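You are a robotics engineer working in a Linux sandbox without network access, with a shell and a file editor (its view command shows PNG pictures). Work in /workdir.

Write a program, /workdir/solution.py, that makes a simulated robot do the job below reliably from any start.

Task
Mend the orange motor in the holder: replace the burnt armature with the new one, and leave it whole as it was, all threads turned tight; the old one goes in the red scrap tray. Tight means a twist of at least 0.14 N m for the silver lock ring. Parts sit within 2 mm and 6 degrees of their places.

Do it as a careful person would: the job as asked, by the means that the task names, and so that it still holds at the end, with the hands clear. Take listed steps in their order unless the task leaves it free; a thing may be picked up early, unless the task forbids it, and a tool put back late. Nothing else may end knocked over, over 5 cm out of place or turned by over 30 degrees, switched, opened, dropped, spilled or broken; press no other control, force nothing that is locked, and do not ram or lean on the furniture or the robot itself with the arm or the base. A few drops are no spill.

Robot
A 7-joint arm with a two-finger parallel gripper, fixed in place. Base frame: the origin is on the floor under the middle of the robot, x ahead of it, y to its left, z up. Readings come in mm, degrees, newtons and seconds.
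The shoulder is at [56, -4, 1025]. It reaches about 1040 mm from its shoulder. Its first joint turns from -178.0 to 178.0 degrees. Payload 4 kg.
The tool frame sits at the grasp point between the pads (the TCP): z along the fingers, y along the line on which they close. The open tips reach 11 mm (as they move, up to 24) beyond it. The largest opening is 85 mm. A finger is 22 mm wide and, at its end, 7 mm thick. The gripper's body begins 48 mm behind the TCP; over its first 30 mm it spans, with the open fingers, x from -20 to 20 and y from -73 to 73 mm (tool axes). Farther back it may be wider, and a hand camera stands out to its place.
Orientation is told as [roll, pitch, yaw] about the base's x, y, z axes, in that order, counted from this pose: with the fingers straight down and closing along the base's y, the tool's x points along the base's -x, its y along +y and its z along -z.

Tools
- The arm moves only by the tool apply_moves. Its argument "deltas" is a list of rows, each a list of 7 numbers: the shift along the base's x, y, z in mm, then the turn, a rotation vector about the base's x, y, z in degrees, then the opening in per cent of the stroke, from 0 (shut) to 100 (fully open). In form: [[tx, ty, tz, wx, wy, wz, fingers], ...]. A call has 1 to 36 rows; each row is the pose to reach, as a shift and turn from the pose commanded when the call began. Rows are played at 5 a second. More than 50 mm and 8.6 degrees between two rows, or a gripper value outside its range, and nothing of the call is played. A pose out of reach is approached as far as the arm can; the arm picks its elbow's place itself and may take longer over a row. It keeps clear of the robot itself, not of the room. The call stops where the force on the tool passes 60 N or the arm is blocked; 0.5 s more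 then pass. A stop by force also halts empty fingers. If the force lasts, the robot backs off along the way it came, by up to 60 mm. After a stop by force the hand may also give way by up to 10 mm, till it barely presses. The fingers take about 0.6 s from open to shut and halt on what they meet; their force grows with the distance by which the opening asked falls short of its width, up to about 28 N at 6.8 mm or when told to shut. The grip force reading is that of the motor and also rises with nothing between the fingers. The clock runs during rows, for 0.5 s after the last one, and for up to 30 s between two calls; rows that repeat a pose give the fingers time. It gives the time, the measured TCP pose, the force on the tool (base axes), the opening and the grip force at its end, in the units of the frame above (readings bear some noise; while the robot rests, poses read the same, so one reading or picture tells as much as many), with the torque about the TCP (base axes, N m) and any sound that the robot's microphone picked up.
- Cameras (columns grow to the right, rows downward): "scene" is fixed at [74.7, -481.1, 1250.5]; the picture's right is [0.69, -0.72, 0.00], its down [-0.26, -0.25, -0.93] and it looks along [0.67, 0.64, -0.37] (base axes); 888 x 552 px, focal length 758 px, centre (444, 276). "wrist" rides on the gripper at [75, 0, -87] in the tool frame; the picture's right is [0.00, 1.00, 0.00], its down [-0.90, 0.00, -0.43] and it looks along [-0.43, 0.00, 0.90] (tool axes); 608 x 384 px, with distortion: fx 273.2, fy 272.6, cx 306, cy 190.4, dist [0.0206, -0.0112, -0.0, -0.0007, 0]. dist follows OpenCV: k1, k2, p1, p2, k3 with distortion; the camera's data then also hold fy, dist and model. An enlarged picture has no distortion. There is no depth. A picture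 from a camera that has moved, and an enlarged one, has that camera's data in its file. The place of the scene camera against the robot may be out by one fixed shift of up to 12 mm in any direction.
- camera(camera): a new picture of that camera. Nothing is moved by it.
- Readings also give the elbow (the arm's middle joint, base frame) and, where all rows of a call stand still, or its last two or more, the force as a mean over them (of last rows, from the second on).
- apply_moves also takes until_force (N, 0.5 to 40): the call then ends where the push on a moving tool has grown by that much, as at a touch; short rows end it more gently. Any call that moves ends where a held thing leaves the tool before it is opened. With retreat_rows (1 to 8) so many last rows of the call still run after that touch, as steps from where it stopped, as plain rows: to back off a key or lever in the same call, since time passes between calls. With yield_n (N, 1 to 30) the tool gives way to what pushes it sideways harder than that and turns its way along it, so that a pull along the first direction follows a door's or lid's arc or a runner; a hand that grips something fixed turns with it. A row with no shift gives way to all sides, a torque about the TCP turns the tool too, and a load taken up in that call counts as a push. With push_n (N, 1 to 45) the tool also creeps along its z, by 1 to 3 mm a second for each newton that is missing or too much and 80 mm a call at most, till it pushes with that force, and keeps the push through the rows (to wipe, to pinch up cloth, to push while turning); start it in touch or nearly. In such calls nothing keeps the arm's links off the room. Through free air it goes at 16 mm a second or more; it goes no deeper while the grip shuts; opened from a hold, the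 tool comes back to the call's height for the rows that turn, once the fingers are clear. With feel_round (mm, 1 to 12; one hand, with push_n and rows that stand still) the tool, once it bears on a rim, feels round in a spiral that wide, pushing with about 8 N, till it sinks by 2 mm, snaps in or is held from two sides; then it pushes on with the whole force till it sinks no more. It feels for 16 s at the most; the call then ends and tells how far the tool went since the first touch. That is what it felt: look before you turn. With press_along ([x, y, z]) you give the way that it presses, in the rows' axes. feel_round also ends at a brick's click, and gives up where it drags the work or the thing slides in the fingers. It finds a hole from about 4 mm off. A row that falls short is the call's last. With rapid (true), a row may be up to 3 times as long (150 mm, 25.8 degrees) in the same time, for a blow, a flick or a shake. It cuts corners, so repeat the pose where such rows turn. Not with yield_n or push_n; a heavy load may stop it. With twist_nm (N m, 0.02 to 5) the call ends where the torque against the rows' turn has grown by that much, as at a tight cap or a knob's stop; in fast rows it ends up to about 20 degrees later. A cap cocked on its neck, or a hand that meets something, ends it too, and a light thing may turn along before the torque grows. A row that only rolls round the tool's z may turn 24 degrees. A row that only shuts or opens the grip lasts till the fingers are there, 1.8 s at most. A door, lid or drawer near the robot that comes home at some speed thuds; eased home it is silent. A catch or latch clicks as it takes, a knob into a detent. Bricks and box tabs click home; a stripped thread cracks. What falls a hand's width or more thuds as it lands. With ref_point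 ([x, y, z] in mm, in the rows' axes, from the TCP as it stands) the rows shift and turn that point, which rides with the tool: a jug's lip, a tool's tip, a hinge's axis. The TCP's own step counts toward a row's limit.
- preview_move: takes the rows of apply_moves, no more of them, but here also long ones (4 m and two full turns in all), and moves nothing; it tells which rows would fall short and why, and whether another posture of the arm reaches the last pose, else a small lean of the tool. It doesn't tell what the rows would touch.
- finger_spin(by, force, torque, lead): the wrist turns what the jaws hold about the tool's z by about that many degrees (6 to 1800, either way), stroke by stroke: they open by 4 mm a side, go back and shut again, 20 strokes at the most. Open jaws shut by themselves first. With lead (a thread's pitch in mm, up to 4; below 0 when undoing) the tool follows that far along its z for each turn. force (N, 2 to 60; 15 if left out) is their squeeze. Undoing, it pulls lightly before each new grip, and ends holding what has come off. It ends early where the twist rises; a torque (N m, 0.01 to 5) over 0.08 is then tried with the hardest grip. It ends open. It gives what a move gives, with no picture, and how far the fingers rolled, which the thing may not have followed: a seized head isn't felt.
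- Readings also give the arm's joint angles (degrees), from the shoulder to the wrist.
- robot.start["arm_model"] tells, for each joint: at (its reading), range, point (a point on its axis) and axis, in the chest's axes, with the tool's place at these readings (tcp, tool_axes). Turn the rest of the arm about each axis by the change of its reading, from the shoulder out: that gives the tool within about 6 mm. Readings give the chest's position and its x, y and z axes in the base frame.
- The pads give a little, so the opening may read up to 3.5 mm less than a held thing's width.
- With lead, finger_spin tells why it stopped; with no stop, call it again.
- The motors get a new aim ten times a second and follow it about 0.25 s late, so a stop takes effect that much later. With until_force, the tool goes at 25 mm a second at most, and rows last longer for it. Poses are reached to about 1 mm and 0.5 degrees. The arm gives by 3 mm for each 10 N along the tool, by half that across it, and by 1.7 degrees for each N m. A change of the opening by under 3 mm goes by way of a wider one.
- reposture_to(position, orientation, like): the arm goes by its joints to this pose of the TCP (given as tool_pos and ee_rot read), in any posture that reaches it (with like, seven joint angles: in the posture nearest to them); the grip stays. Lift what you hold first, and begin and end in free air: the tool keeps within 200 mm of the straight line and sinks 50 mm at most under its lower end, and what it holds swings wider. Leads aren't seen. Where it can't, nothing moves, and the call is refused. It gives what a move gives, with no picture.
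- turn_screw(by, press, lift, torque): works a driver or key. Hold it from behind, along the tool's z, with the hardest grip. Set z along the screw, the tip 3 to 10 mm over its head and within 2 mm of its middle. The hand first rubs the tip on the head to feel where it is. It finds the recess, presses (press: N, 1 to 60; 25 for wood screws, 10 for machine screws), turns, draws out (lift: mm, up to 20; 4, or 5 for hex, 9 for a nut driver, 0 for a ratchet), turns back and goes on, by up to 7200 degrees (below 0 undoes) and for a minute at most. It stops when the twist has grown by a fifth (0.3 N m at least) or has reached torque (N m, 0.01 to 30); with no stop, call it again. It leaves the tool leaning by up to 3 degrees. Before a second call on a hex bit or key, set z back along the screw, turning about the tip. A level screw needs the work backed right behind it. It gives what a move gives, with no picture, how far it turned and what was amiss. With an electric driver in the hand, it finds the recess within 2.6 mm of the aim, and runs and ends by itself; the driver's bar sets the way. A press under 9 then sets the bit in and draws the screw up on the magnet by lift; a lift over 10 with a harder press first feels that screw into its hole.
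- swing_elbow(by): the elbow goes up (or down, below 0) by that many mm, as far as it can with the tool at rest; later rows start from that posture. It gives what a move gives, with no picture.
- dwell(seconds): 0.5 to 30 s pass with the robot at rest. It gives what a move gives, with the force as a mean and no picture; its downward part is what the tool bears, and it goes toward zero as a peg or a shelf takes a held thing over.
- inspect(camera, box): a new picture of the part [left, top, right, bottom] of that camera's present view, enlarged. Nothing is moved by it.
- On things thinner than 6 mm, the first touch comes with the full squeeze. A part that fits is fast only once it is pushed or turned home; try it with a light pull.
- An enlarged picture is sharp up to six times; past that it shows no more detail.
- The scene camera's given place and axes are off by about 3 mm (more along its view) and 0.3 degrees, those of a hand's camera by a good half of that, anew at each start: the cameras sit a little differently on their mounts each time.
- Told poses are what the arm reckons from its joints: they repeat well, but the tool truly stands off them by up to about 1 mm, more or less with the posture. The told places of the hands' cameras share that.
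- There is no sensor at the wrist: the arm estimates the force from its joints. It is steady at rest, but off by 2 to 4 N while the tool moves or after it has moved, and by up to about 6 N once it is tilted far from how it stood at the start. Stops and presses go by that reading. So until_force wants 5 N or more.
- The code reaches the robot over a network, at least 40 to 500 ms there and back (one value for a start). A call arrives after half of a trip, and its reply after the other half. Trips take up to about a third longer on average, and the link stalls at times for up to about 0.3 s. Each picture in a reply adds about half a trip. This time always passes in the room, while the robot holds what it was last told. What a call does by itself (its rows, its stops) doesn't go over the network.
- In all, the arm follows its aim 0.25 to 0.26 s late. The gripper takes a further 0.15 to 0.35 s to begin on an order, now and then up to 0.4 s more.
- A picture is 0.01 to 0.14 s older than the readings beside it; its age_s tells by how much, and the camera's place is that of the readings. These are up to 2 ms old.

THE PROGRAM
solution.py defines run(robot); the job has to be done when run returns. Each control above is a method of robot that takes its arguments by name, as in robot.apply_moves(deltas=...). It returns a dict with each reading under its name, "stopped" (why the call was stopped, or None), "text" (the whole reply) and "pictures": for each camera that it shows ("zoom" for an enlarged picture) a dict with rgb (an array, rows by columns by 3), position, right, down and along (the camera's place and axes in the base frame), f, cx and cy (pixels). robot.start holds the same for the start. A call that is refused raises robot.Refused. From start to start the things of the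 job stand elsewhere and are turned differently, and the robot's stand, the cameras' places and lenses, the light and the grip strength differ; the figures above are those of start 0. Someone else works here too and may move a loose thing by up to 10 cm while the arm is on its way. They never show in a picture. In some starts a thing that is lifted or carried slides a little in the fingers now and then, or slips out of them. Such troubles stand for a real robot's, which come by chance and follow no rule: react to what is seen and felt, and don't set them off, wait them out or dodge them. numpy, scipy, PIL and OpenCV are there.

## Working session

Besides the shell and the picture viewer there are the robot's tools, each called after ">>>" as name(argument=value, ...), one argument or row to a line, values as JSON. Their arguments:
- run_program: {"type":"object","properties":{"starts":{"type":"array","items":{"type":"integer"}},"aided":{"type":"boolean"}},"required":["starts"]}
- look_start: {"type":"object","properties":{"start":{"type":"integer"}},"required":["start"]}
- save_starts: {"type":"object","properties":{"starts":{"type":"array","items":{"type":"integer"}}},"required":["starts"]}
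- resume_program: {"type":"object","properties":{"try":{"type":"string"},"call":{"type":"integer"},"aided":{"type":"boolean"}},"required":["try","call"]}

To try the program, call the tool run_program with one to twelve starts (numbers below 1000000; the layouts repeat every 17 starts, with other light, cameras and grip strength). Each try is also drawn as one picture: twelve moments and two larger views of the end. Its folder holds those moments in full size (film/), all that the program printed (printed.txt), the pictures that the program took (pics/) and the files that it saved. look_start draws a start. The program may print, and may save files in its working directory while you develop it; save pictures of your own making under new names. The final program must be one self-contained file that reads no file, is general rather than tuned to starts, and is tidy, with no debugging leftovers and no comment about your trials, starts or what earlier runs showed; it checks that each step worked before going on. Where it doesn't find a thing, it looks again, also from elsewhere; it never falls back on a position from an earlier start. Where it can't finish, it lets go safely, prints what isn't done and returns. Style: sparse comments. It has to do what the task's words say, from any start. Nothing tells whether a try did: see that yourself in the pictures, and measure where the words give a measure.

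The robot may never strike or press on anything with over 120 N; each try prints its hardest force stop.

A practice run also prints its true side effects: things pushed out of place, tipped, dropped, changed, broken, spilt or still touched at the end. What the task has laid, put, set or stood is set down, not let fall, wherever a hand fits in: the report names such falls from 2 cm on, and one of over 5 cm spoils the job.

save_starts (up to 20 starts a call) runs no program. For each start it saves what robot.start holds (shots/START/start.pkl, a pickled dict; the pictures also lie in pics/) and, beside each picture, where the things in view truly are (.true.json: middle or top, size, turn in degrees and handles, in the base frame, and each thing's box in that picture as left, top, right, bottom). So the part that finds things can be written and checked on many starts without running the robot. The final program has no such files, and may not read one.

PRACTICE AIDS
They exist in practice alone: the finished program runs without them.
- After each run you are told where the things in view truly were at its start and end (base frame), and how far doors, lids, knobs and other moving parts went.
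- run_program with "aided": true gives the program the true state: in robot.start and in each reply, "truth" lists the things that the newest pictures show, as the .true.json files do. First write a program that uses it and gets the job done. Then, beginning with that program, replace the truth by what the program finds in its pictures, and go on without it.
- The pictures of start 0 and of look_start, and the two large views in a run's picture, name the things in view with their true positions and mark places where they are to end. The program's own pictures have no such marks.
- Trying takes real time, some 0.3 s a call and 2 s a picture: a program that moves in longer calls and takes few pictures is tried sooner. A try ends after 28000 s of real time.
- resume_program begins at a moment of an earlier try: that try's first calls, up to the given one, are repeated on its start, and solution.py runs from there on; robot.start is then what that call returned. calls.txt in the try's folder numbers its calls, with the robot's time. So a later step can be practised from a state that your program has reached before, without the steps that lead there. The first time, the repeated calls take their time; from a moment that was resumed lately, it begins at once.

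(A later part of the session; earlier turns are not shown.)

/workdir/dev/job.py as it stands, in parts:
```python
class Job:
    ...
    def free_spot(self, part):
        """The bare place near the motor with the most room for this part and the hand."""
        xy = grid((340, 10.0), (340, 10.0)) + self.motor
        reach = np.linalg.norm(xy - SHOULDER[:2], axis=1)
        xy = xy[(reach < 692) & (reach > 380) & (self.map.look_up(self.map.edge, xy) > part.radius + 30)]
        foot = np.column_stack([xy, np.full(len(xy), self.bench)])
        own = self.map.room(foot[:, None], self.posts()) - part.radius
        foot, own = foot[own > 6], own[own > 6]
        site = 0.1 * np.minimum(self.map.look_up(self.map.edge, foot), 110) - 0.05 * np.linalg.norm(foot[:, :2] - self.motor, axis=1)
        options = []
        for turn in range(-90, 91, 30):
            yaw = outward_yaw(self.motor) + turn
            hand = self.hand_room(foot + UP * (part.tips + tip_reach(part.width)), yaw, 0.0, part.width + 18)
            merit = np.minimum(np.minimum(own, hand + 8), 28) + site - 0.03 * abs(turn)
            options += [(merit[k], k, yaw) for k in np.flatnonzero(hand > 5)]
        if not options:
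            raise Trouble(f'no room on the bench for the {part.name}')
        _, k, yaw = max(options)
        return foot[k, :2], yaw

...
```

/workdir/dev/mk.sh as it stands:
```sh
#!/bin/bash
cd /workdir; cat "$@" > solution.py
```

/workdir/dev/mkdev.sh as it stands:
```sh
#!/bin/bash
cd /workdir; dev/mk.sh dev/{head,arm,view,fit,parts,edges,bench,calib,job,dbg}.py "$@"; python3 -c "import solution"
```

View /workdir/v.png

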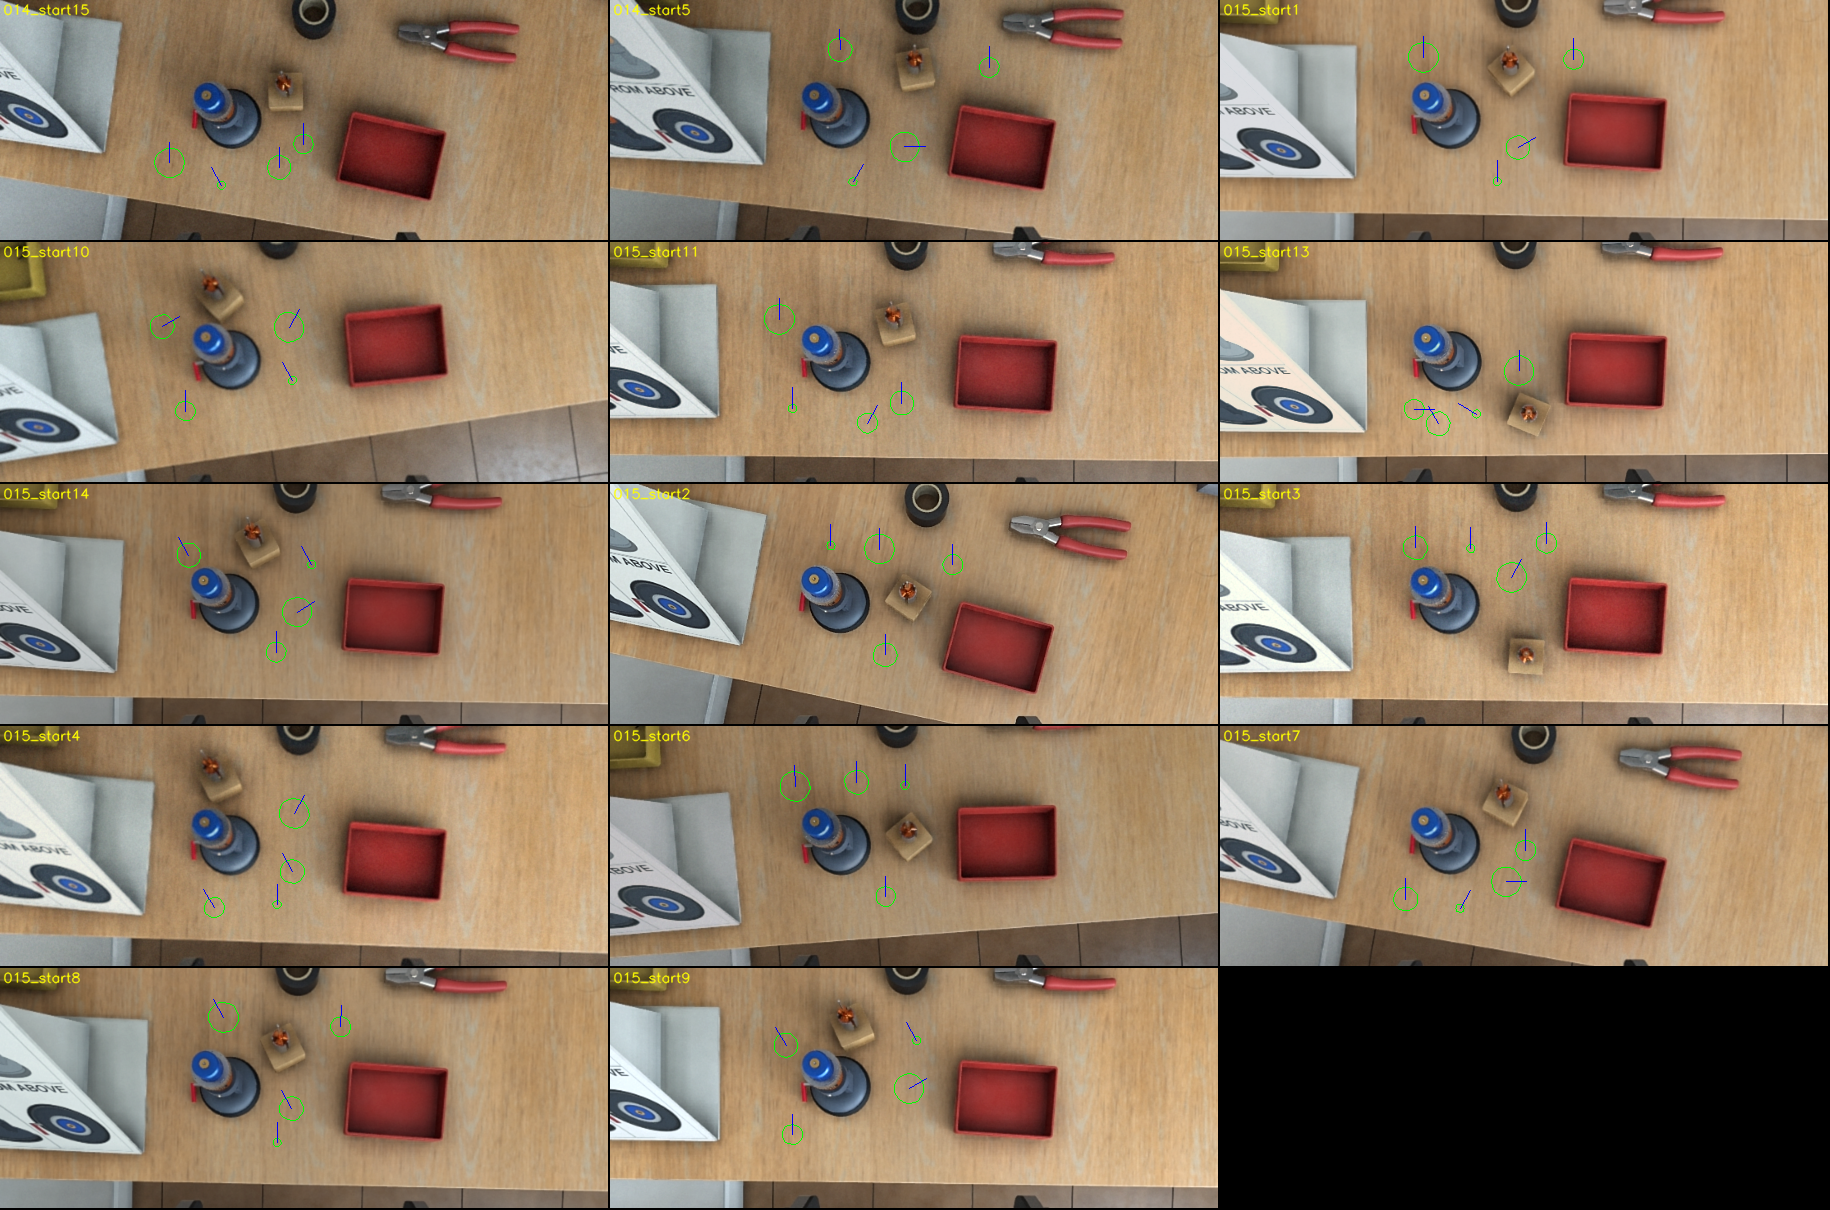

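```bash
cd /workdir; sed -i 's/(reach < 692)/(reach < 699)/' dev/job.py; dev/mkdev.sh
```

```text
(no output)
```

>>> run_program(
  starts=[13,11,14],
  aided=true,
)

```text
start 13: the program ran to its end; ended at 667 s after 233 calls; force stops 0; side effects: none; picture: runs/017_start13/film.png
truly, at the start (base frame, mm): new armature middle [571.0, 348.0, 802.0], turned -76.0 degrees; blue end bell middle [548.0, 484.0, 851.0], turned -45.0 degrees; silver lock ring middle [548.0, 484.0, 840.0], turned -45.0 degrees; red scrap tray top [700.0, 304.0, 764.0], turned -48.0 degrees; beech block middle [571.0, 348.0, 770.0], turned -68.0 degrees
truly, at the end (base frame, mm): new armature middle [548.0, 484.0, 829.0], turned -65.0 degrees; blue end bell middle [548.0, 484.0, 851.0], turned 75.0 degrees; silver lock ring middle [548.0, 484.0, 840.0], turned 135.0 degrees; burnt armature middle [695.0, 313.0, 775.0], turned -138.0 degrees; red scrap tray top [702.0, 303.0, 764.0], turned -48.0 degrees; beech block middle [571.0, 348.0, 770.0], turned -68.0 degrees; red scrap tray middle [702.0, 303.0, 772.0], turned -48.0 degrees; motor leaflet middle [308.0, 718.0, 893.0], turned -46.0 degrees; insulating tape middle [732.0, 534.0, 769.0], turned 135.0 degrees
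truly, parts that move: flat parts box lid turns from 0 (shut) to 170 (open) degrees: -0 at the start, -0 to -0 on the way, -0 at the end

start 11: the program ran to its end; ended at 670 s after 243 calls; force stops 0; side effects: none; picture: runs/017_start11/film.png
truly, at the start (base frame, mm): new armature middle [731.0, -75.0, 802.0], turned -83.0 degrees; blue end bell middle [680.0, 5.0, 851.0], turned -90.0 degrees; silver lock ring middle [680.0, 5.0, 840.0], turned -90.0 degrees; red scrap tray top [660.0, -230.0, 764.0], turned -93.0 degrees; beech block middle [731.0, -75.0, 770.0], turned -75.0 degrees
truly, at the end (base frame, mm): new armature middle [680.0, 5.0, 829.0], turned -76.0 degrees; blue end bell middle [680.0, 5.0, 851.0], turned -81.0 degrees; silver lock ring middle [680.0, 5.0, 840.0], turned -169.0 degrees; burnt armature middle [660.0, -221.0, 775.0], turned 176.0 degrees; red scrap tray top [660.0, -231.0, 764.0], turned -93.0 degrees; beech block middle [731.0, -75.0, 770.0], turned -75.0 degrees; red scrap tray middle [660.0, -231.0, 772.0], turned -93.0 degrees; insulating tape middle [845.0, -90.0, 769.0], turned 90.0 degrees
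truly, parts that move: flat parts box lid turns from 0 (shut) to 170 (open) degrees: -0 at the start, -0 to -0 on the way, -0 at the end

start 14: the program ran to its end; ended at 663 s after 245 calls; force stops 0; side effects: none; picture: runs/017_start14/film.png
truly, at the start (base frame, mm): new armature middle [663.0, -37.0, 802.0], turned -69.0 degrees; blue end bell middle [580.0, 5.0, 851.0], turned -90.0 degrees; silver lock ring middle [580.0, 5.0, 840.0], turned -90.0 degrees; red scrap tray top [560.0, -230.0, 764.0], turned -93.0 degrees; motor leaflet middle [583.0, 374.0, 893.0], turned -93.0 degrees
truly, at the end (base frame, mm): new armature middle [580.0, 5.0, 829.0], turned -66.0 degrees; blue end bell middle [580.0, 5.0, 851.0], turned -88.0 degrees; silver lock ring middle [580.0, 5.0, 840.0], turned -45.0 degrees; burnt armature middle [560.0, -222.0, 775.0], turned 177.0 degrees; red scrap tray top [560.0, -230.0, 764.0], turned -93.0 degrees; beech block middle [663.0, -36.0, 770.0], turned -61.0 degrees; red scrap tray middle [560.0, -230.0, 772.0], turned -93.0 degrees; insulating tape middle [745.0, -90.0, 769.0], turned 90.0 degrees; motor leaflet middle [584.0, 378.0, 893.0], turned -93.0 degrees
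truly, parts that move: flat parts box lid turns from 0 (shut) to 170 (open) degrees: -0 at the start, -0 to -0 on the way, -0 at the end
```

```bash
cd /workdir; ls; ls dev runs; wc -l dev/*.py solution.py; cat dev/mkfinal.sh dev/mkdev.sh
```

```text
dev
pics
runs
s_a.png
s_b.png
s_w.png
shots
solution.py
start0
survey.py
v.png
v2.png
dev:
arm.py
base.py
bench.py
calib.py
data.py
dbg.py
e1.py
e10.py
e2.py
e3.py
e4.py
e5.py
e6.py
e7.py
e8.py
e9.py
edges.py
fit.py
head.py
job.py
job_aided_old.py
mk.sh
mkdev.sh
mkfinal.sh
parts.py
run.py
sheet.py
slides.py
stub.py
t_abs.py
t_cal.py
t_fit.py
t_geo.py
t_held.py
t_map.py
t_rotor.py
t_scene.py
t_spot.py
t_surv.py
view.py

runs:
002_start1
003_start1
004_start1
005_start1
006_start1
007_start1
008_start1
009_start1
010_start1
011_start1
012_start0
012_start12
012_start13
012_start15
012_start4
012_start5
014_start15
014_start5
015_start1
015_start10
015_start11
015_start13
015_start14
015_start2
015_start3
015_start4
015_start6
015_start7
015_start8
015_start9
016_start2
017_start11
017_start13
017_start14
   131 dev/arm.py
   119 dev/base.py
   119 dev/bench.py
    31 dev/calib.py
    24 dev/data.py
   122 dev/dbg.py
    17 dev/e1.py
    20 dev/e10.py
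     8 dev/e2.py
    29 dev/e3.py
    30 dev/e4.py
    22 dev/e5.py
    32 dev/e6.py
    13 dev/e7.py
     5 dev/e8.py
    21 dev/e9.py
   102 dev/edges.py
    68 dev/fit.py
    33 dev/head.py
   574 dev/job.py
   371 dev/job_aided_old.py
    32 dev/parts.py
    10 dev/run.py
    17 dev/sheet.py
    17 dev/slides.py
    66 dev/stub.py
    35 dev/t_abs.py
    29 dev/t_cal.py
    24 dev/t_fit.py
    35 dev/t_geo.py
    19 dev/t_held.py
    15 dev/t_map.py
    21 dev/t_rotor.py
    19 dev/t_scene.py
    19 dev/t_spot.py
    19 dev/t_surv.py
    49 dev/view.py
  1261 solution.py
  3578 total
#!/bin/bash
cd /workdir; dev/mk.sh dev/{head,arm,view,fit,parts,edges,bench,calib,job,run}.py; python3 -c "import solution"
#!/bin/bash
cd /workdir; dev/mk.sh dev/{head,arm,view,fit,parts,edges,bench,calib,job,dbg}.py "$@"; python3 -c "import solution"
```

```bash
cd /workdir/dev; cat head.py arm.py view.py fit.py parts.py
```

```text
"""Replaces the armature of the brushed motor in the holder."""
from dataclasses import dataclass
from functools import partial

import cv2
import numpy as np
from scipy.ndimage import gaussian_filter1d
from scipy.optimize import least_squares, minimize
from scipy.spatial.transform import Rotation as Rot

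UP = np.array([0.0, 0.0, 1.0])
DOWN = np.diag([-1.0, 1.0, -1.0])
SHOULDER = np.array([56.0, -4.0, 1025.0])
WRIST_TO_TCP, WRIST_REACH = 309.5, 726.0
EYE = np.array([75.0, 0.0, -87.0])
EYE_AXES = np.array([[0.0, 1.0, 0.0], [-0.9026, 0.0, -0.4304], [-0.4304, 0.0, 0.9026]])
ABOVE_FINGERS = 225  # rows of the hand camera's picture that open fingers leave free
USUAL_BENCH = 760.0
WOOD = np.array([170.0, 140.0, 105.0])

# Heights above the bench, in mm.
CAN_RIM, BUSH_TOP, SHAFT_TOP, BLOCK_FOOT, TRAY_FLOOR, TRAY_RIM = 80.0, 102.5, 105.3, 6.0, 4.0, 24.0
THREAD = 3.2  # the lock ring's travel
TRIES = 4


class Trouble(Exception):
    pass


class Slipped(Exception):
    def __str__(self):
        return 'a part slipped out of the fingers'


def wrap(a, period=360.0):
    return (a + period / 2) % period - period / 2


def at(xy, z):
    return np.array([xy[0], xy[1], z], float)


def heading(degrees):
    return np.array([np.cos(np.radians(degrees)), np.sin(np.radians(degrees))])


def bearing(v):
    return np.degrees(np.arctan2(v[1], v[0]))


def gap(a, b):
    return float(np.hypot(a[0] - b[0], a[1] - b[1]))


def outward_yaw(xy):
    """The yaw that puts the hand's camera on the side away from the robot."""
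    return bearing(np.asarray(xy[:2]) - SHOULDER[:2]) + 180


def posture(yaw, lean=0.0):
    """Tool axes for a yaw; a positive lean swings the fingers toward the camera's side."""
    return Rot.from_euler('z', yaw, degrees=True).as_matrix() @ DOWN @ Rot.from_euler('y', lean, degrees=True).as_matrix()


def tip_reach(opening):
    """How far the finger tips stand beyond the TCP."""
    return np.sqrt(57.14 ** 2 - (opening / 2 - 4.93) ** 2) - 33.0


def in_reach(pos, yaw, lean):
    return np.linalg.norm(pos - WRIST_TO_TCP * posture(yaw, lean)[:, 2] - SHOULDER) < WRIST_REACH


def hand_outline(opening):
    """Points on the outside of the hand and its camera, in the tool frame."""
    t, h = tip_reach(opening), opening / 2
    side = [(11, h, t), (11, h + 8, t), (11, h + 14, t - 6), (11, h + 15, t - 36), (15, h + 30, t - 45),
            (18, h + 33, t - 58), (20, 25, -48), (20, 72, -72), (38, 25, -75), (60, 20, -110)]
    points = [(sx * x, sy * y, z) for x, y, z in side for sx in (-1, 0, 1) for sy in (-1, 1)]
    return np.array(points + [(x, y, z) for x, z in ((55, -90), (75, -83), (96, -76), (106, -98)) for y in (-23, 0, 23)], float)


class Arm:
    """Absolute moves on top of the robot's relative rows."""

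    def __init__(self, robot):
        self.robot = robot
        self.read(robot.start)
        self.grip = min(100.0, self.width / 0.85)
        self.forget_aim()

    def read(self, reply):
        self.r = reply
        self.pos = np.array(reply['tool_pos'], float)
        self.R = Rot.from_euler('xyz', reply['ee_rot'], degrees=True).as_matrix() @ DOWN
        self.width = reply['width']
        self.last_joint = reply['joint angles'][6]
        return reply['stopped'] or ''

    def forget_aim(self):
        self.aim, self.aim_R, self.samples = self.pos.copy(), self.R.copy(), 1

    @property
    def yaw(self):
        return np.degrees(np.arctan2(-self.aim_R[0, 1], self.aim_R[1, 1]))

    @property
    def lean(self):
        return np.degrees(np.arctan2(self.aim_R[2, 0], -self.aim_R[2, 2]))

    def play(self, poses, settled=False, **options):
        """Plays (position, axes) rows and keeps track of the commanded pose; gives why it stopped."""
        rows = [[*map(float, p - self.aim), *map(float, Rot.from_matrix(R @ self.aim_R.T).as_rotvec(degrees=True)), float(self.grip)]
                for p, R in poses]
        stopped = self.read(self.robot.apply_moves(deltas=rows, **options))
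        way = poses[-1][0] - self.aim
        if "row's line" in stopped and np.linalg.norm(way) > 1 and np.allclose(poses[-1][1], self.aim_R, atol=0.02):
            self.aim = self.aim + way * (way @ (self.pos - self.aim)) / (way @ way)
        elif stopped and 'out of reach' not in stopped or 'push_n' in options:
            self.forget_aim()
        else:
            self.aim, self.aim_R = poses[-1][0].copy(), poses[-1][1].copy()
            if settled and not stopped:
                # The joints stick a little, so the commanded pose is averaged from many readings.
                self.samples = 1 if np.linalg.norm(self.pos - self.aim) > 2.5 else min(self.samples + 1, 8)
                self.aim += (self.pos - self.aim) / self.samples
                self.aim_R = Rot.from_rotvec(Rot.from_matrix(self.R @ self.aim_R.T).as_rotvec() / self.samples).as_matrix() @ self.aim_R
        return stopped

    def turn_to(self, yaw, pos):
        """The turn about the vertical to this yaw that leaves the last joint nearest its middle."""
        swing = wrap(outward_yaw(pos) - outward_yaw(self.pos))
        d = wrap(yaw - self.yaw)
        return min((d - 360, d, d + 360), key=lambda t: abs(self.last_joint + t - swing))

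    def go(self, pos, yaw=None, lean=None, opening=None, step=30.0, hold=2, **options):
        pos = np.asarray(pos, float)
        if opening is not None:
            self.grip = float(np.clip(opening / 0.85, 0, 100))
        lean = self.lean if lean is None else lean
        yaw0, start = self.yaw, self.aim.copy()
        turn = 0.0 if yaw is None else self.turn_to(yaw, pos)
        rest = Rot.from_matrix(posture(yaw0, lean).T @ self.aim_R).as_rotvec()
        angle = abs(turn) + np.degrees(np.linalg.norm(rest))
        n = int(max(1, np.ceil(np.linalg.norm(pos - start) / step), np.ceil(angle / 7.5)))
        poses = [(start + (pos - start) * k / n,
                  posture(yaw0 + turn * k / n, lean) @ Rot.from_rotvec(rest * (1 - k / n)).as_matrix()) for k in range(1, n + 1)]
        batch = 22 if angle > 165 else 36 - hold
        for k in range(0, n, batch):
            last = k + batch >= n
            stopped = self.play(poses[k:k + batch] + poses[-1:] * (hold * last), last and hold > 0, **options)
            if stopped:
                break
        return stopped

    def jaws(self, opening):
        self.grip = float(np.clip(opening / 0.85, 0, 100))
        return self.play([(self.aim, self.aim_R)] * 3)

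    def spin(self, **options):
        stopped = self.read(self.robot.finger_spin(**options))
        self.forget_aim()
        return stopped


def remount(pic, mount):
    """The camera's place and axes, corrected by a shift along the tool's axes and a turn about its own."""
    axes = np.array([pic['right'], pic['down'], pic['along']], float)
    return pic['position'] + axes.T @ EYE_AXES @ mount[:3], Rot.from_rotvec(mount[3:], degrees=True).as_matrix() @ axes


class View:
    """A picture with its camera."""

    def __init__(self, pic, mount=np.zeros(6), gains=1.0):
        self.pic = pic
        self.rgb = np.asarray(pic['rgb'], np.float32) * np.asarray(gains, np.float32)
        self.eye, self.axes = remount(pic, mount)
        self.K = np.array([[pic['f'], 0, pic['cx']], [0, pic.get('fy', pic['f']), pic['cy']], [0, 0, 1]], float)
        self.dist = np.array(pic.get('dist', np.zeros(5)), float)

    def depth(self, points):
        return (np.asarray(points, float) - self.eye) @ self.axes[2]

    def project(self, points):
        v = (np.asarray(points, float) - self.eye) @ self.axes.T
        z = np.maximum(v[..., 2], 1e-3)
        x, y = np.clip(v[..., 0] / z, -2, 2), np.clip(v[..., 1] / z, -2, 2)
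        k1, k2, p1, p2, k3 = self.dist
        r2 = x * x + y * y
        radial = 1 + r2 * (k1 + r2 * (k2 + r2 * k3))
        xd = x * radial + 2 * p1 * x * y + p2 * (r2 + 2 * x * x)
        yd = y * radial + 2 * p2 * x * y + p1 * (r2 + 2 * y * y)
        return np.stack([self.K[0, 0] * xd + self.K[0, 2], self.K[1, 1] * yd + self.K[1, 2]], -1) - 0.5

    def on_level(self, pixels, z):
        """Where the rays through these pixels meet the level z."""
        px = np.asarray(pixels, float) + 0.5
        xy = cv2.undistortPoints(px.reshape(-1, 1, 2), self.K, self.dist).reshape(px.shape)
        ray = np.concatenate([xy, np.ones(xy.shape[:-1] + (1,))], -1) @ self.axes
        return self.eye + ray * ((z - self.eye[2]) / ray[..., 2:])

    def sample(self, pixels, image=None):
        px = np.asarray(pixels, np.float32)
        image = self.rgb if image is None else image
        grid = px.reshape(-1, px.shape[-2] if px.ndim > 1 else 1, 2)
        out = cv2.remap(image, grid, None, cv2.INTER_LINEAR, borderMode=cv2.BORDER_CONSTANT, borderValue=0)
        return out.reshape(px.shape[:-1] + image.shape[2:])

    def inside(self, pixels, margin=0):
        h, w = self.rgb.shape[:2]
        return np.all((pixels >= margin) & (pixels <= np.array([w, h]) - 1 - margin), -1)


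def hues(rgb):
    green = rgb[..., 1] + 5
    return np.log((rgb[..., 0] + 5) / green), np.log((rgb[..., 2] + 5) / green)


def coloured(rgb, name, light=WOOD[1]):
    """Which pixels have the named colour; light is the green value of the bench in this picture."""
    r, b = hues(rgb)
    level = rgb[..., 1] / light
    return {'blue': lambda: (b > 0.45) & (r < -0.2),
            'green': lambda: (r < -0.3) & (b < -0.05),
            'red': lambda: (r > 0.7) & (b > -0.3),
            'copper': lambda: (r > 0.5) & (b < -0.5),
            'brass': lambda: (r > 0.0) & (r < 0.45) & (b < -0.55),
            'pale': lambda: (np.abs(r) < 0.12) & (b > -0.17) & (b < 0.25) & (level > 0.55),
            'dark': lambda: (rgb.max(-1) < 0.45 * light) & (np.abs(r) < 0.45),
            'wood': lambda: (np.abs(r - 0.19) < 0.11) & (np.abs(b + 0.28) < 0.16) & (level > 0.55)}[name]()


def spread(mask, cells):
    return cv2.dilate(mask.astype(np.uint8), cv2.getStructuringElement(cv2.MORPH_ELLIPSE, (2 * cells + 1,) * 2)) > 0


def shrink(mask, cells):
    return ~spread(~mask, cells)


def hull(mask):
    corners = cv2.convexHull(np.argwhere(mask)[:, ::-1].astype(np.int32))
    return cv2.fillConvexPoly(np.zeros(mask.shape, np.uint8), corners, 1) > 0


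def blobs(mask, least=1):
    n, labels, stats, centres = cv2.connectedComponentsWithStats(mask.astype(np.uint8))
    return [(centres[k], stats[k], labels == k) for k in range(1, n) if stats[k, 4] >= least]


class Plan:
    """A view redrawn from straight above, true to scale at the level z."""

    def __init__(self, view, centre, z, half, cell):
        self.cell, self.z = cell, z
        n = int(half / cell)
        self.origin = np.asarray(centre[:2], float) - n * cell
        k = np.arange(2 * n + 1) * cell
        self.xy = np.stack(np.meshgrid(k, k), -1) + self.origin
        self.pixels = view.project(np.dstack([self.xy, np.full(self.xy.shape[:2], z)]))
        self.seen = view.inside(self.pixels)
        self.rgb = view.sample(self.pixels)

    def place(self, cell):
        return self.origin + np.asarray(cell, float) * self.cell


def trace(view, points, outward, reach, contrast):
    """Finds the edge near each model point; gives its pixel, the image normal and its strength."""
    t = np.linspace(-reach, reach, 2 * int(np.ceil(reach / 0.1)) + 1)
    line = view.project(points[:, None] + outward[:, None] * t[:, None])
    c = gaussian_filter1d(view.sample(line), 1.5, axis=1, order=1, mode='nearest')
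    g = np.linalg.norm(c, axis=-1) if contrast is None else -c @ contrast
    g[~view.inside(line, 2)] = 0
    k = np.clip((g * (1 - 0.4 * (t / reach) ** 2)).argmax(1), 1, len(t) - 2)
    i = np.arange(len(k))
    lo, mid, hi = g[i, k - 1], g[i, k], g[i, k + 1]
    sub = np.clip(0.5 * (hi - lo) / np.maximum(2 * mid - lo - hi, 1e-6), -1, 1)
    return points + outward * (t[k] + sub * (t[1] - t[0]))[:, None], mid


@dataclass(frozen=True)
class Part:
    name: str
    colour: str
    height: float
    seat: float        # its foot above the bench when it sits in the motor
    width: float       # between the pads
    tips: float        # the finger tips above its foot
    clear: float       # how well its outline matches when it is in plain view
    profile: tuple     # (radius, height) round its section
    faint: tuple = ()  # corners of the section that show no edge

    @property
    def radius(self):
        return max(r for r, h in self.profile)


ROTOR = ((0, 73.3), (1.1, 73.3), (1.6, 72.8), (1.6, 56.4), (3.7, 56.4), (4.05, 47.4), (8.5, 44), (9.5, 40.2), (11.5, 40.2),
         (11.5, 20.4), (9, 20.4), (7, 15), (1.6, 14), (1.6, 0), (0, 0))
RING = Part('lock ring', 'pale', 10.4, 75.0, 44.1, 1.2, 0.68,
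            ((15.45, 10.4), (21.7, 10.3), (21.8, 0), (17.9, 0), (17.9, 8.4), (15.45, 8.8)))
BELL = Part('end bell', 'blue', 22.5, 80.0, 30.1, 3.5, 0.8,
            ((1.8, 22.5), (5.07, 22.5), (5.07, 20.5), (13.45, 20.5), (14.9, 18.9), (15, 2), (17.5, 1.9), (17.5, 0),
             (13, 0), (13, 16), (1.8, 16)), (2, 5))
SPACER = Part('spacer', 'pale', 8.0, 88.0, 12.1, 1.2, 0.73,
              ((1.8, 6.85), (2.9, 8), (5.62, 8), (6, 7.6), (6, 0.4), (5.62, 0), (2.9, 0), (1.8, 1.15)))
PLATE = Part('brush plate', 'green', 10.3, 77.4, 22.7, 3.6, 0.75, ((4.4, 2.65), (14.7, 2.65), (14.7, 0.6), (4.4, 0.6)))
BURNT = Part('burnt armature', 'dark', 73.3, 32.0, 7.7, 48.8, 0.4, ROTOR, (0, 3, 6, 10, 11, 14))
NEW = Part('new armature', 'copper', 73.3, 32.0, 7.7, 48.8, 0.47, ROTOR, (0, 3, 6, 10, 11, 14))
ROTORS = (BURNT, NEW)
```

```bash
cd /workdir/dev; cat edges.py bench.py calib.py
```

```text
class Edges:
    """How strongly, and which way, the colours change at each pixel of a view."""

    def __init__(self, view, blur):
        self.view = view
        shade = cv2.GaussianBlur(np.log(view.rgb + 12), (0, 0), blur)
        dy, dx = (g * blur for g in np.gradient(shade, axis=(0, 1)))
        size = np.sqrt((dx * dx + dy * dy).mean(-1)) + 1e-6
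        self.field = np.dstack([(dx * dx - dy * dy).mean(-1), 2 * (dx * dy).mean(-1)]) / (size * (size + 0.025))[..., None]

    def match(self, points, along):
        """For points of an outline and the way it runs there: near 1 on such an edge, near 0 elsewhere."""
        pixels = self.view.project(points)
        t = self.view.project(points + 0.1 * along) - pixels
        t /= np.linalg.norm(t, axis=-1, keepdims=True) + 1e-9
        f = self.view.sample(pixels, self.field)
        return f[..., 0] * (t[..., 1] ** 2 - t[..., 0] ** 2) - f[..., 1] * 2 * t[..., 0] * t[..., 1]


def solid(part, points):
    """Which points, given in the part's own frame, lie inside it."""
    section = np.zeros((800, 250), np.uint8)
    cv2.fillPoly(section, [np.round(np.array(part.profile) * 10).astype(np.int32)], 1)
    section = cv2.erode(section, np.ones((3, 3)))
    r, h = np.hypot(points[..., 0], points[..., 1]), points[..., 2]
    return (section[np.clip(h * 10, 0, 799).astype(int), np.clip(r * 10, 0, 249).astype(int)] > 0) & (h > 0)


def outline(part, foot, axes, eye):
    """Points on the edges that the part shows to this eye, and the way each edge runs."""
    eye = axes.T @ (eye - foot)
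    points, along = [], []
    for k, (r, h) in enumerate(part.profile):
        if k not in part.faint:
            for a in np.linspace(0, 360, int(10 + 8 * np.sqrt(r)), endpoint=False):
                points.append(at(r * heading(a), h))
                along.append(at(heading(a + 90), 0))
        r0, h0 = part.profile[k - 1]
        if h0 - h > 5 and abs(r0 - r) < 0.5 and np.hypot(*eye[:2]) > r:
            for side in (-1, 1):
                a = bearing(eye) + side * np.degrees(np.arccos(r / np.hypot(*eye[:2])))
                points += [at(r * heading(a), z) for z in np.linspace(h + 1, h0 - 1, 6)]
                along += [UP] * 6
    points, along = np.array(points), np.array(along)
    sight = (eye - points) / np.linalg.norm(eye - points, axis=1, keepdims=True)
    seen = ~solid(part, points[:, None] + sight[:, None] * np.geomspace(0.4, 45, 60)[:, None]).any(1)
    return foot + points[seen] @ axes.T, along[seen] @ axes.T


def grid(*ranges):
    return np.stack(np.meshgrid(*[np.arange(-int(half / step), int(half / step) + 1) * step for half, step in ranges]), -1).reshape(-1, len(ranges))


def fit_outline(view, part, foot, axes, reach, leeway=np.eye(3)):
    """Shifts the part, by up to reach along the rows of leeway, to where its outline matches best."""
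    scale = view.K[0, 0] / view.depth(foot + axes[:, 2] * part.height)
    step = max(0.3, 0.8 / scale, max(reach) / 40)
    for step, spans in ((step, reach), (step / 4, np.minimum(reach, step * 1.1))):
        points, along = outline(part, foot, axes, view.eye)
        shifts = grid(*[(span, step) for span in spans]) @ leeway
        edges = Edges(view, max(1.2, 0.7 * step * scale))
        match = np.concatenate([edges.match(points + s[:, None], along).mean(-1) for s in np.array_split(shifts, len(shifts) // 4000 + 1)])
        foot = foot + shifts[match.argmax()]
    return foot, match.max()


def fit_held(view, part, foot, axes, pivot):
    """The pose of a part that may have slid down, or swung about, the grip at pivot; the y of axes is the closing line."""
    points, along = outline(part, np.zeros(3), np.eye(3), axes.T @ (view.eye - foot))
    slide = min(part.height - part.tips + 3, 20.0)
    slack = np.array([1.0, 0.7, 8.0, 4.0])

    def pose(q):
        turned = axes @ Rot.from_euler('y', q[3], degrees=True).as_matrix()
        return pivot + axes @ q[:3] + turned @ (axes.T @ (foot - pivot)), turned

    def match(q, edges):
        place, turned = pose(q)
        return edges.match(place + points @ turned.T, along @ turned.T).mean()

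    def cost(q, edges):
        return 0.02 * np.sum(np.log1p((q / slack) ** 2)) - match(q, edges)

    coarse, fine = Edges(view, max(1.2, 0.25 * view.K[0, 0] / view.depth(pivot))), Edges(view, 1.3)
    tries = np.insert(grid((1.0, 0.5), (slide, 0.5), (12.0, 3.0)), 1, 0, axis=1)
    q = min(tries[tries[:, 2] < 3.5], key=lambda q: cost(q, coarse))
    for edges in (coarse, fine):
        first = q + np.vstack([np.zeros(4), np.diag([0.3, 0.3, 0.4, 1.0])])
        q = minimize(cost, q, (edges,), 'Nelder-Mead', options={'initial_simplex': first, 'xatol': 0.03, 'fatol': 1e-3}).x
    return *pose(q), match(q, fine)


def tower_heading(view, foot):
    """The heading of the line through the brush plate's two towers, if they show."""
    u, v = np.linspace(6, 10.6, 5), np.linspace(-2.6, 2.6, 5)
    points = np.array([(a, b, PLATE.height) for a in (5.3, 11.35) for b in v] + [(a, b, PLATE.height) for b in (-3.6, 3.6) for a in u])
    along = np.repeat(np.eye(3)[[1, 0]], 10, axis=0)
    turns = Rot.from_euler('z', np.arange(360)[:, None], degrees=True).as_matrix().transpose(0, 2, 1)
    match = Edges(view, 2.0).match(foot + points @ turns, along @ turns).mean(-1).reshape(2, 180).mean(0)
    return float(match.argmax()) if match.max() > 0.4 else None


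def motor_guesses(view):
    """Places where the scene picture shows a bell-sized blue patch, those with orange under them first."""
    found = []
    for centre, box, _ in blobs(coloured(view.rgb, 'blue'), 12):
        p = view.on_level(centre, USUAL_BENCH + 93)
        size = box[2] * view.depth(p) / view.K[0, 0] / 30
        if view.depth(p) > 200 and 300 < gap(p, SHOULDER) < 850 and 0.5 < size < 2:
            front = bearing(view.eye - p)
            can = [at(p[:2] + 17.5 * heading(front + a), USUAL_BENCH + h) for a in range(-70, 71, 10) for h in range(56, 72, 3)]
            r, b = hues(view.sample(view.project(can)))
            found.append((2 * min(np.mean(r - b > 0.9), 0.3) - abs(np.log(size)), p[:2]))
    return [xy for score, xy in sorted(found, key=lambda f: -f[0])]


def bells_from_above(view):
    """Pixels of the round, bell-sized blue patches."""
    out = []
    for centre, box, mask in blobs(spread(coloured(view.rgb, 'blue'), 1), 60):
        size = box[2:4] * view.depth(view.on_level(centre, USUAL_BENCH + 98)) / view.K[0, 0]
        if np.all((size > 24) & (size < 48)):
            out.append(box[:2] + (box[2:4] - 1) / 2)
    return out


def wood_colour(view, centre, z):
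    plan = Plan(view, centre, z, 200, 4.0)
    rgb = plan.rgb[plan.seen & (plan.pixels[..., 1] < ABOVE_FINGERS)]
    r, b = hues(rgb)
    rgb = rgb[(r > 0.02) & (r < 0.4) & (b < -0.08) & (b > -0.55)]
    if len(rgb) < 200:
        raise Trouble('the bench top is not to be seen')
    return np.median(rgb[rgb[:, 1] > np.percentile(rgb[:, 1], 30)], axis=0)


def find_tray(view, centre, bench):
    """The middle of the red tray and the heading of its long side."""
    plan = Plan(view, centre, bench + TRAY_RIM, 450, 1.5)
    for _, _, mask in blobs(shrink(spread(coloured(plan.rgb, 'red') & plan.seen, 2), 2), 2500):
        middle, (a, b), angle = cv2.minAreaRect(np.argwhere(shrink(mask, 2))[:, ::-1].astype(np.float32))
        long, short = (max(a, b) + 5) * plan.cell, (min(a, b) + 5) * plan.cell
        if abs(long - 135) < 16 and abs(short - 100) < 16:
            return plan.place(middle), angle + 90 * (b > a)
    return None


def bare(rgb, light):
    """Cells of a plan that show plain wood, away from any sharp edge."""
    shade = np.log(cv2.GaussianBlur(rgb[..., 1], (0, 0), 1.0) + 5)
    return coloured(rgb, 'wood', light) & (np.hypot(*np.gradient(shade)) < 0.05)


def cover(view, plan, posts, bench):
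    """The cells of a plan that these (xy, radius, height) posts hide from the view."""
    mask = np.zeros(plan.seen.shape, np.uint8)
    for xy, radius, height in posts:
        rims = [at(xy + (radius + 4) * heading(a), bench + h) for a in range(0, 360, 20) for h in (0, height + 4)]
        cells = (view.on_level(view.project(rims), plan.z)[:, :2] - plan.origin) / plan.cell
        cv2.fillConvexPoly(mask, cv2.convexHull(np.round(cells).astype(np.int32)), 1)
    return mask > 0


def copper_spots(views, centre, bench):
    """Places where both views show an armature's worth of copper at the height of one standing in its block."""
    plans = [Plan(v, centre, bench + BLOCK_FOOT + 45, 300, 1.5) for v in views]
    both = np.all([spread(coloured(p.rgb, 'copper') & p.seen, 1) for p in plans], axis=0)
    found = [(box[4], plans[0].place(c)) for c, box, _ in blobs(both, 30) if max(box[2:4]) * plans[0].cell < 40]
    return [xy for size, xy in sorted(found, key=lambda f: -f[0]) if gap(xy, centre) > 45]


class BenchMap:
    """How far each place on the bench is from clutter, and from the tall leaflet."""

    def __init__(self, views, centre, bench):
        self.bench = bench
        plans = [Plan(v, centre, bench, 420, 2.0) for v in views]
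        self.plan = plans[0]
        wood, white = False, True
        for view, p in zip(views, plans):
            seen, light = p.seen & (p.pixels[..., 1] < ABOVE_FINGERS), wood_colour(view, centre, bench)[1]
            rgb = cv2.blur(p.rgb, (2, 2))
            wood = wood | bare(rgb, light) & seen
            white = white & (coloured(rgb, 'pale', light) | ~seen)
        self.top = spread(hull(max(blobs(shrink(wood, 2)), key=lambda b: b[1][4])[2]), 3)
        self.wood = wood & self.top
        tall = np.zeros(wood.shape, bool)
        for _, _, mask in blobs(shrink(white & ~wood & self.top & self.plan.seen, 2), 1000):
            tall |= hull(mask)
        self.tall, self.edge = self.distances(spread(tall, 2)), self.distances(~self.top)
        self.leave_out([])

    def leave_out(self, known):
        """Takes the (xy, radius) discs of known things out of the clutter."""
        clutter = self.top & ~self.wood
        for xy, radius in known:
            clutter &= np.linalg.norm(self.plan.xy - xy, axis=-1) > radius
        self.clutter = self.distances(spread(shrink(clutter, 1), 1))

    def distances(self, mask):
        return np.minimum(cv2.distanceTransform((~mask).astype(np.uint8), cv2.DIST_L2, 5), 500) * self.plan.cell

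    def look_up(self, table, xy):
        k = np.clip(np.round((np.asarray(xy)[..., :2] - self.plan.origin) / self.plan.cell).astype(int), 0, len(table) - 1)
        return table[k[..., 1], k[..., 0]]

    def is_open(self, xy):
        return self.look_up(self.edge, xy) > 5 and self.look_up(self.tall, xy) > 5

    def was_bare(self, xy):
        return self.look_up(shrink(spread(self.wood, 1), 2), xy)

    def room(self, points, posts):
        """The least distance of these points from all that stands on the bench; posts are (xy, radius, height)."""
        height = points[..., 2] - self.bench
        room = np.minimum(np.maximum(self.look_up(self.clutter, points), height - 28), np.maximum(self.look_up(self.tall, points), height - 275))
        for xy, radius, top in posts:
            room = np.minimum(room, np.maximum(np.linalg.norm(points[..., :2] - xy, axis=-1) - radius, height - top))
        return room.min(-1)


def find_bush(view, near, z):
    """The middle of the brass bush on the bell, at the level z."""
    plan = Plan(view, near, z, 18, 0.2)
    discs = [box for _, box, _ in blobs(shrink(plan.rgb[..., 0] - plan.rgb[..., 2] > 15, 1), 400)
             if np.abs(box[2:4] * plan.cell - 10).max() < 2.5]
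    if len(discs) != 1:
        return None
    circle = np.array([*plan.place(discs[0][:2] + (discs[0][2:4] - 1) / 2), 5.0])
    outward = np.array([at(heading(a), 0) for a in range(0, 360, 6)])
    for reach in (1.2, 0.5):
        edge, _ = trace(view, at(circle, z) + circle[2] * outward, outward, reach, np.array([1.0, 0.3, 0.0]))
        fit = least_squares(lambda c: np.linalg.norm(edge[:, :2] - c[:2], axis=1) - c[2], circle, loss='soft_l1', f_scale=0.05)
        circle = fit.x
    return at(circle, z) if np.median(np.abs(fit.fun)) < 0.08 else None


def solve_mount(sightings, z=None):
    """The bush's place and the camera's mounting error, from (picture, direction in camera axes) pairs."""
    def misses(q):
        out = []
        for pic, ray in sightings:
            eye, axes = remount(pic, q[3:])
            v = axes @ (q[:3] - eye)
            out += list((v[:2] - ray[:2] / ray[2] * v[2]) / 0.12)
        return np.concatenate([out, q[3:6] / 2.0, q[6:] / 0.18, [0.0 if z is None else (q[2] - z) / 0.2]])
    pic, ray = sightings[-1]
    eye, axes = remount(pic, np.zeros(6))
    fit = least_squares(misses, np.concatenate([eye + ray @ axes, np.zeros(6)]), x_scale=[1] * 6 + [0.1] * 3)
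    return fit.x[:3], fit.x[3:], 0.12 * np.abs(fit.fun[:2 * len(sightings)]).max()
```

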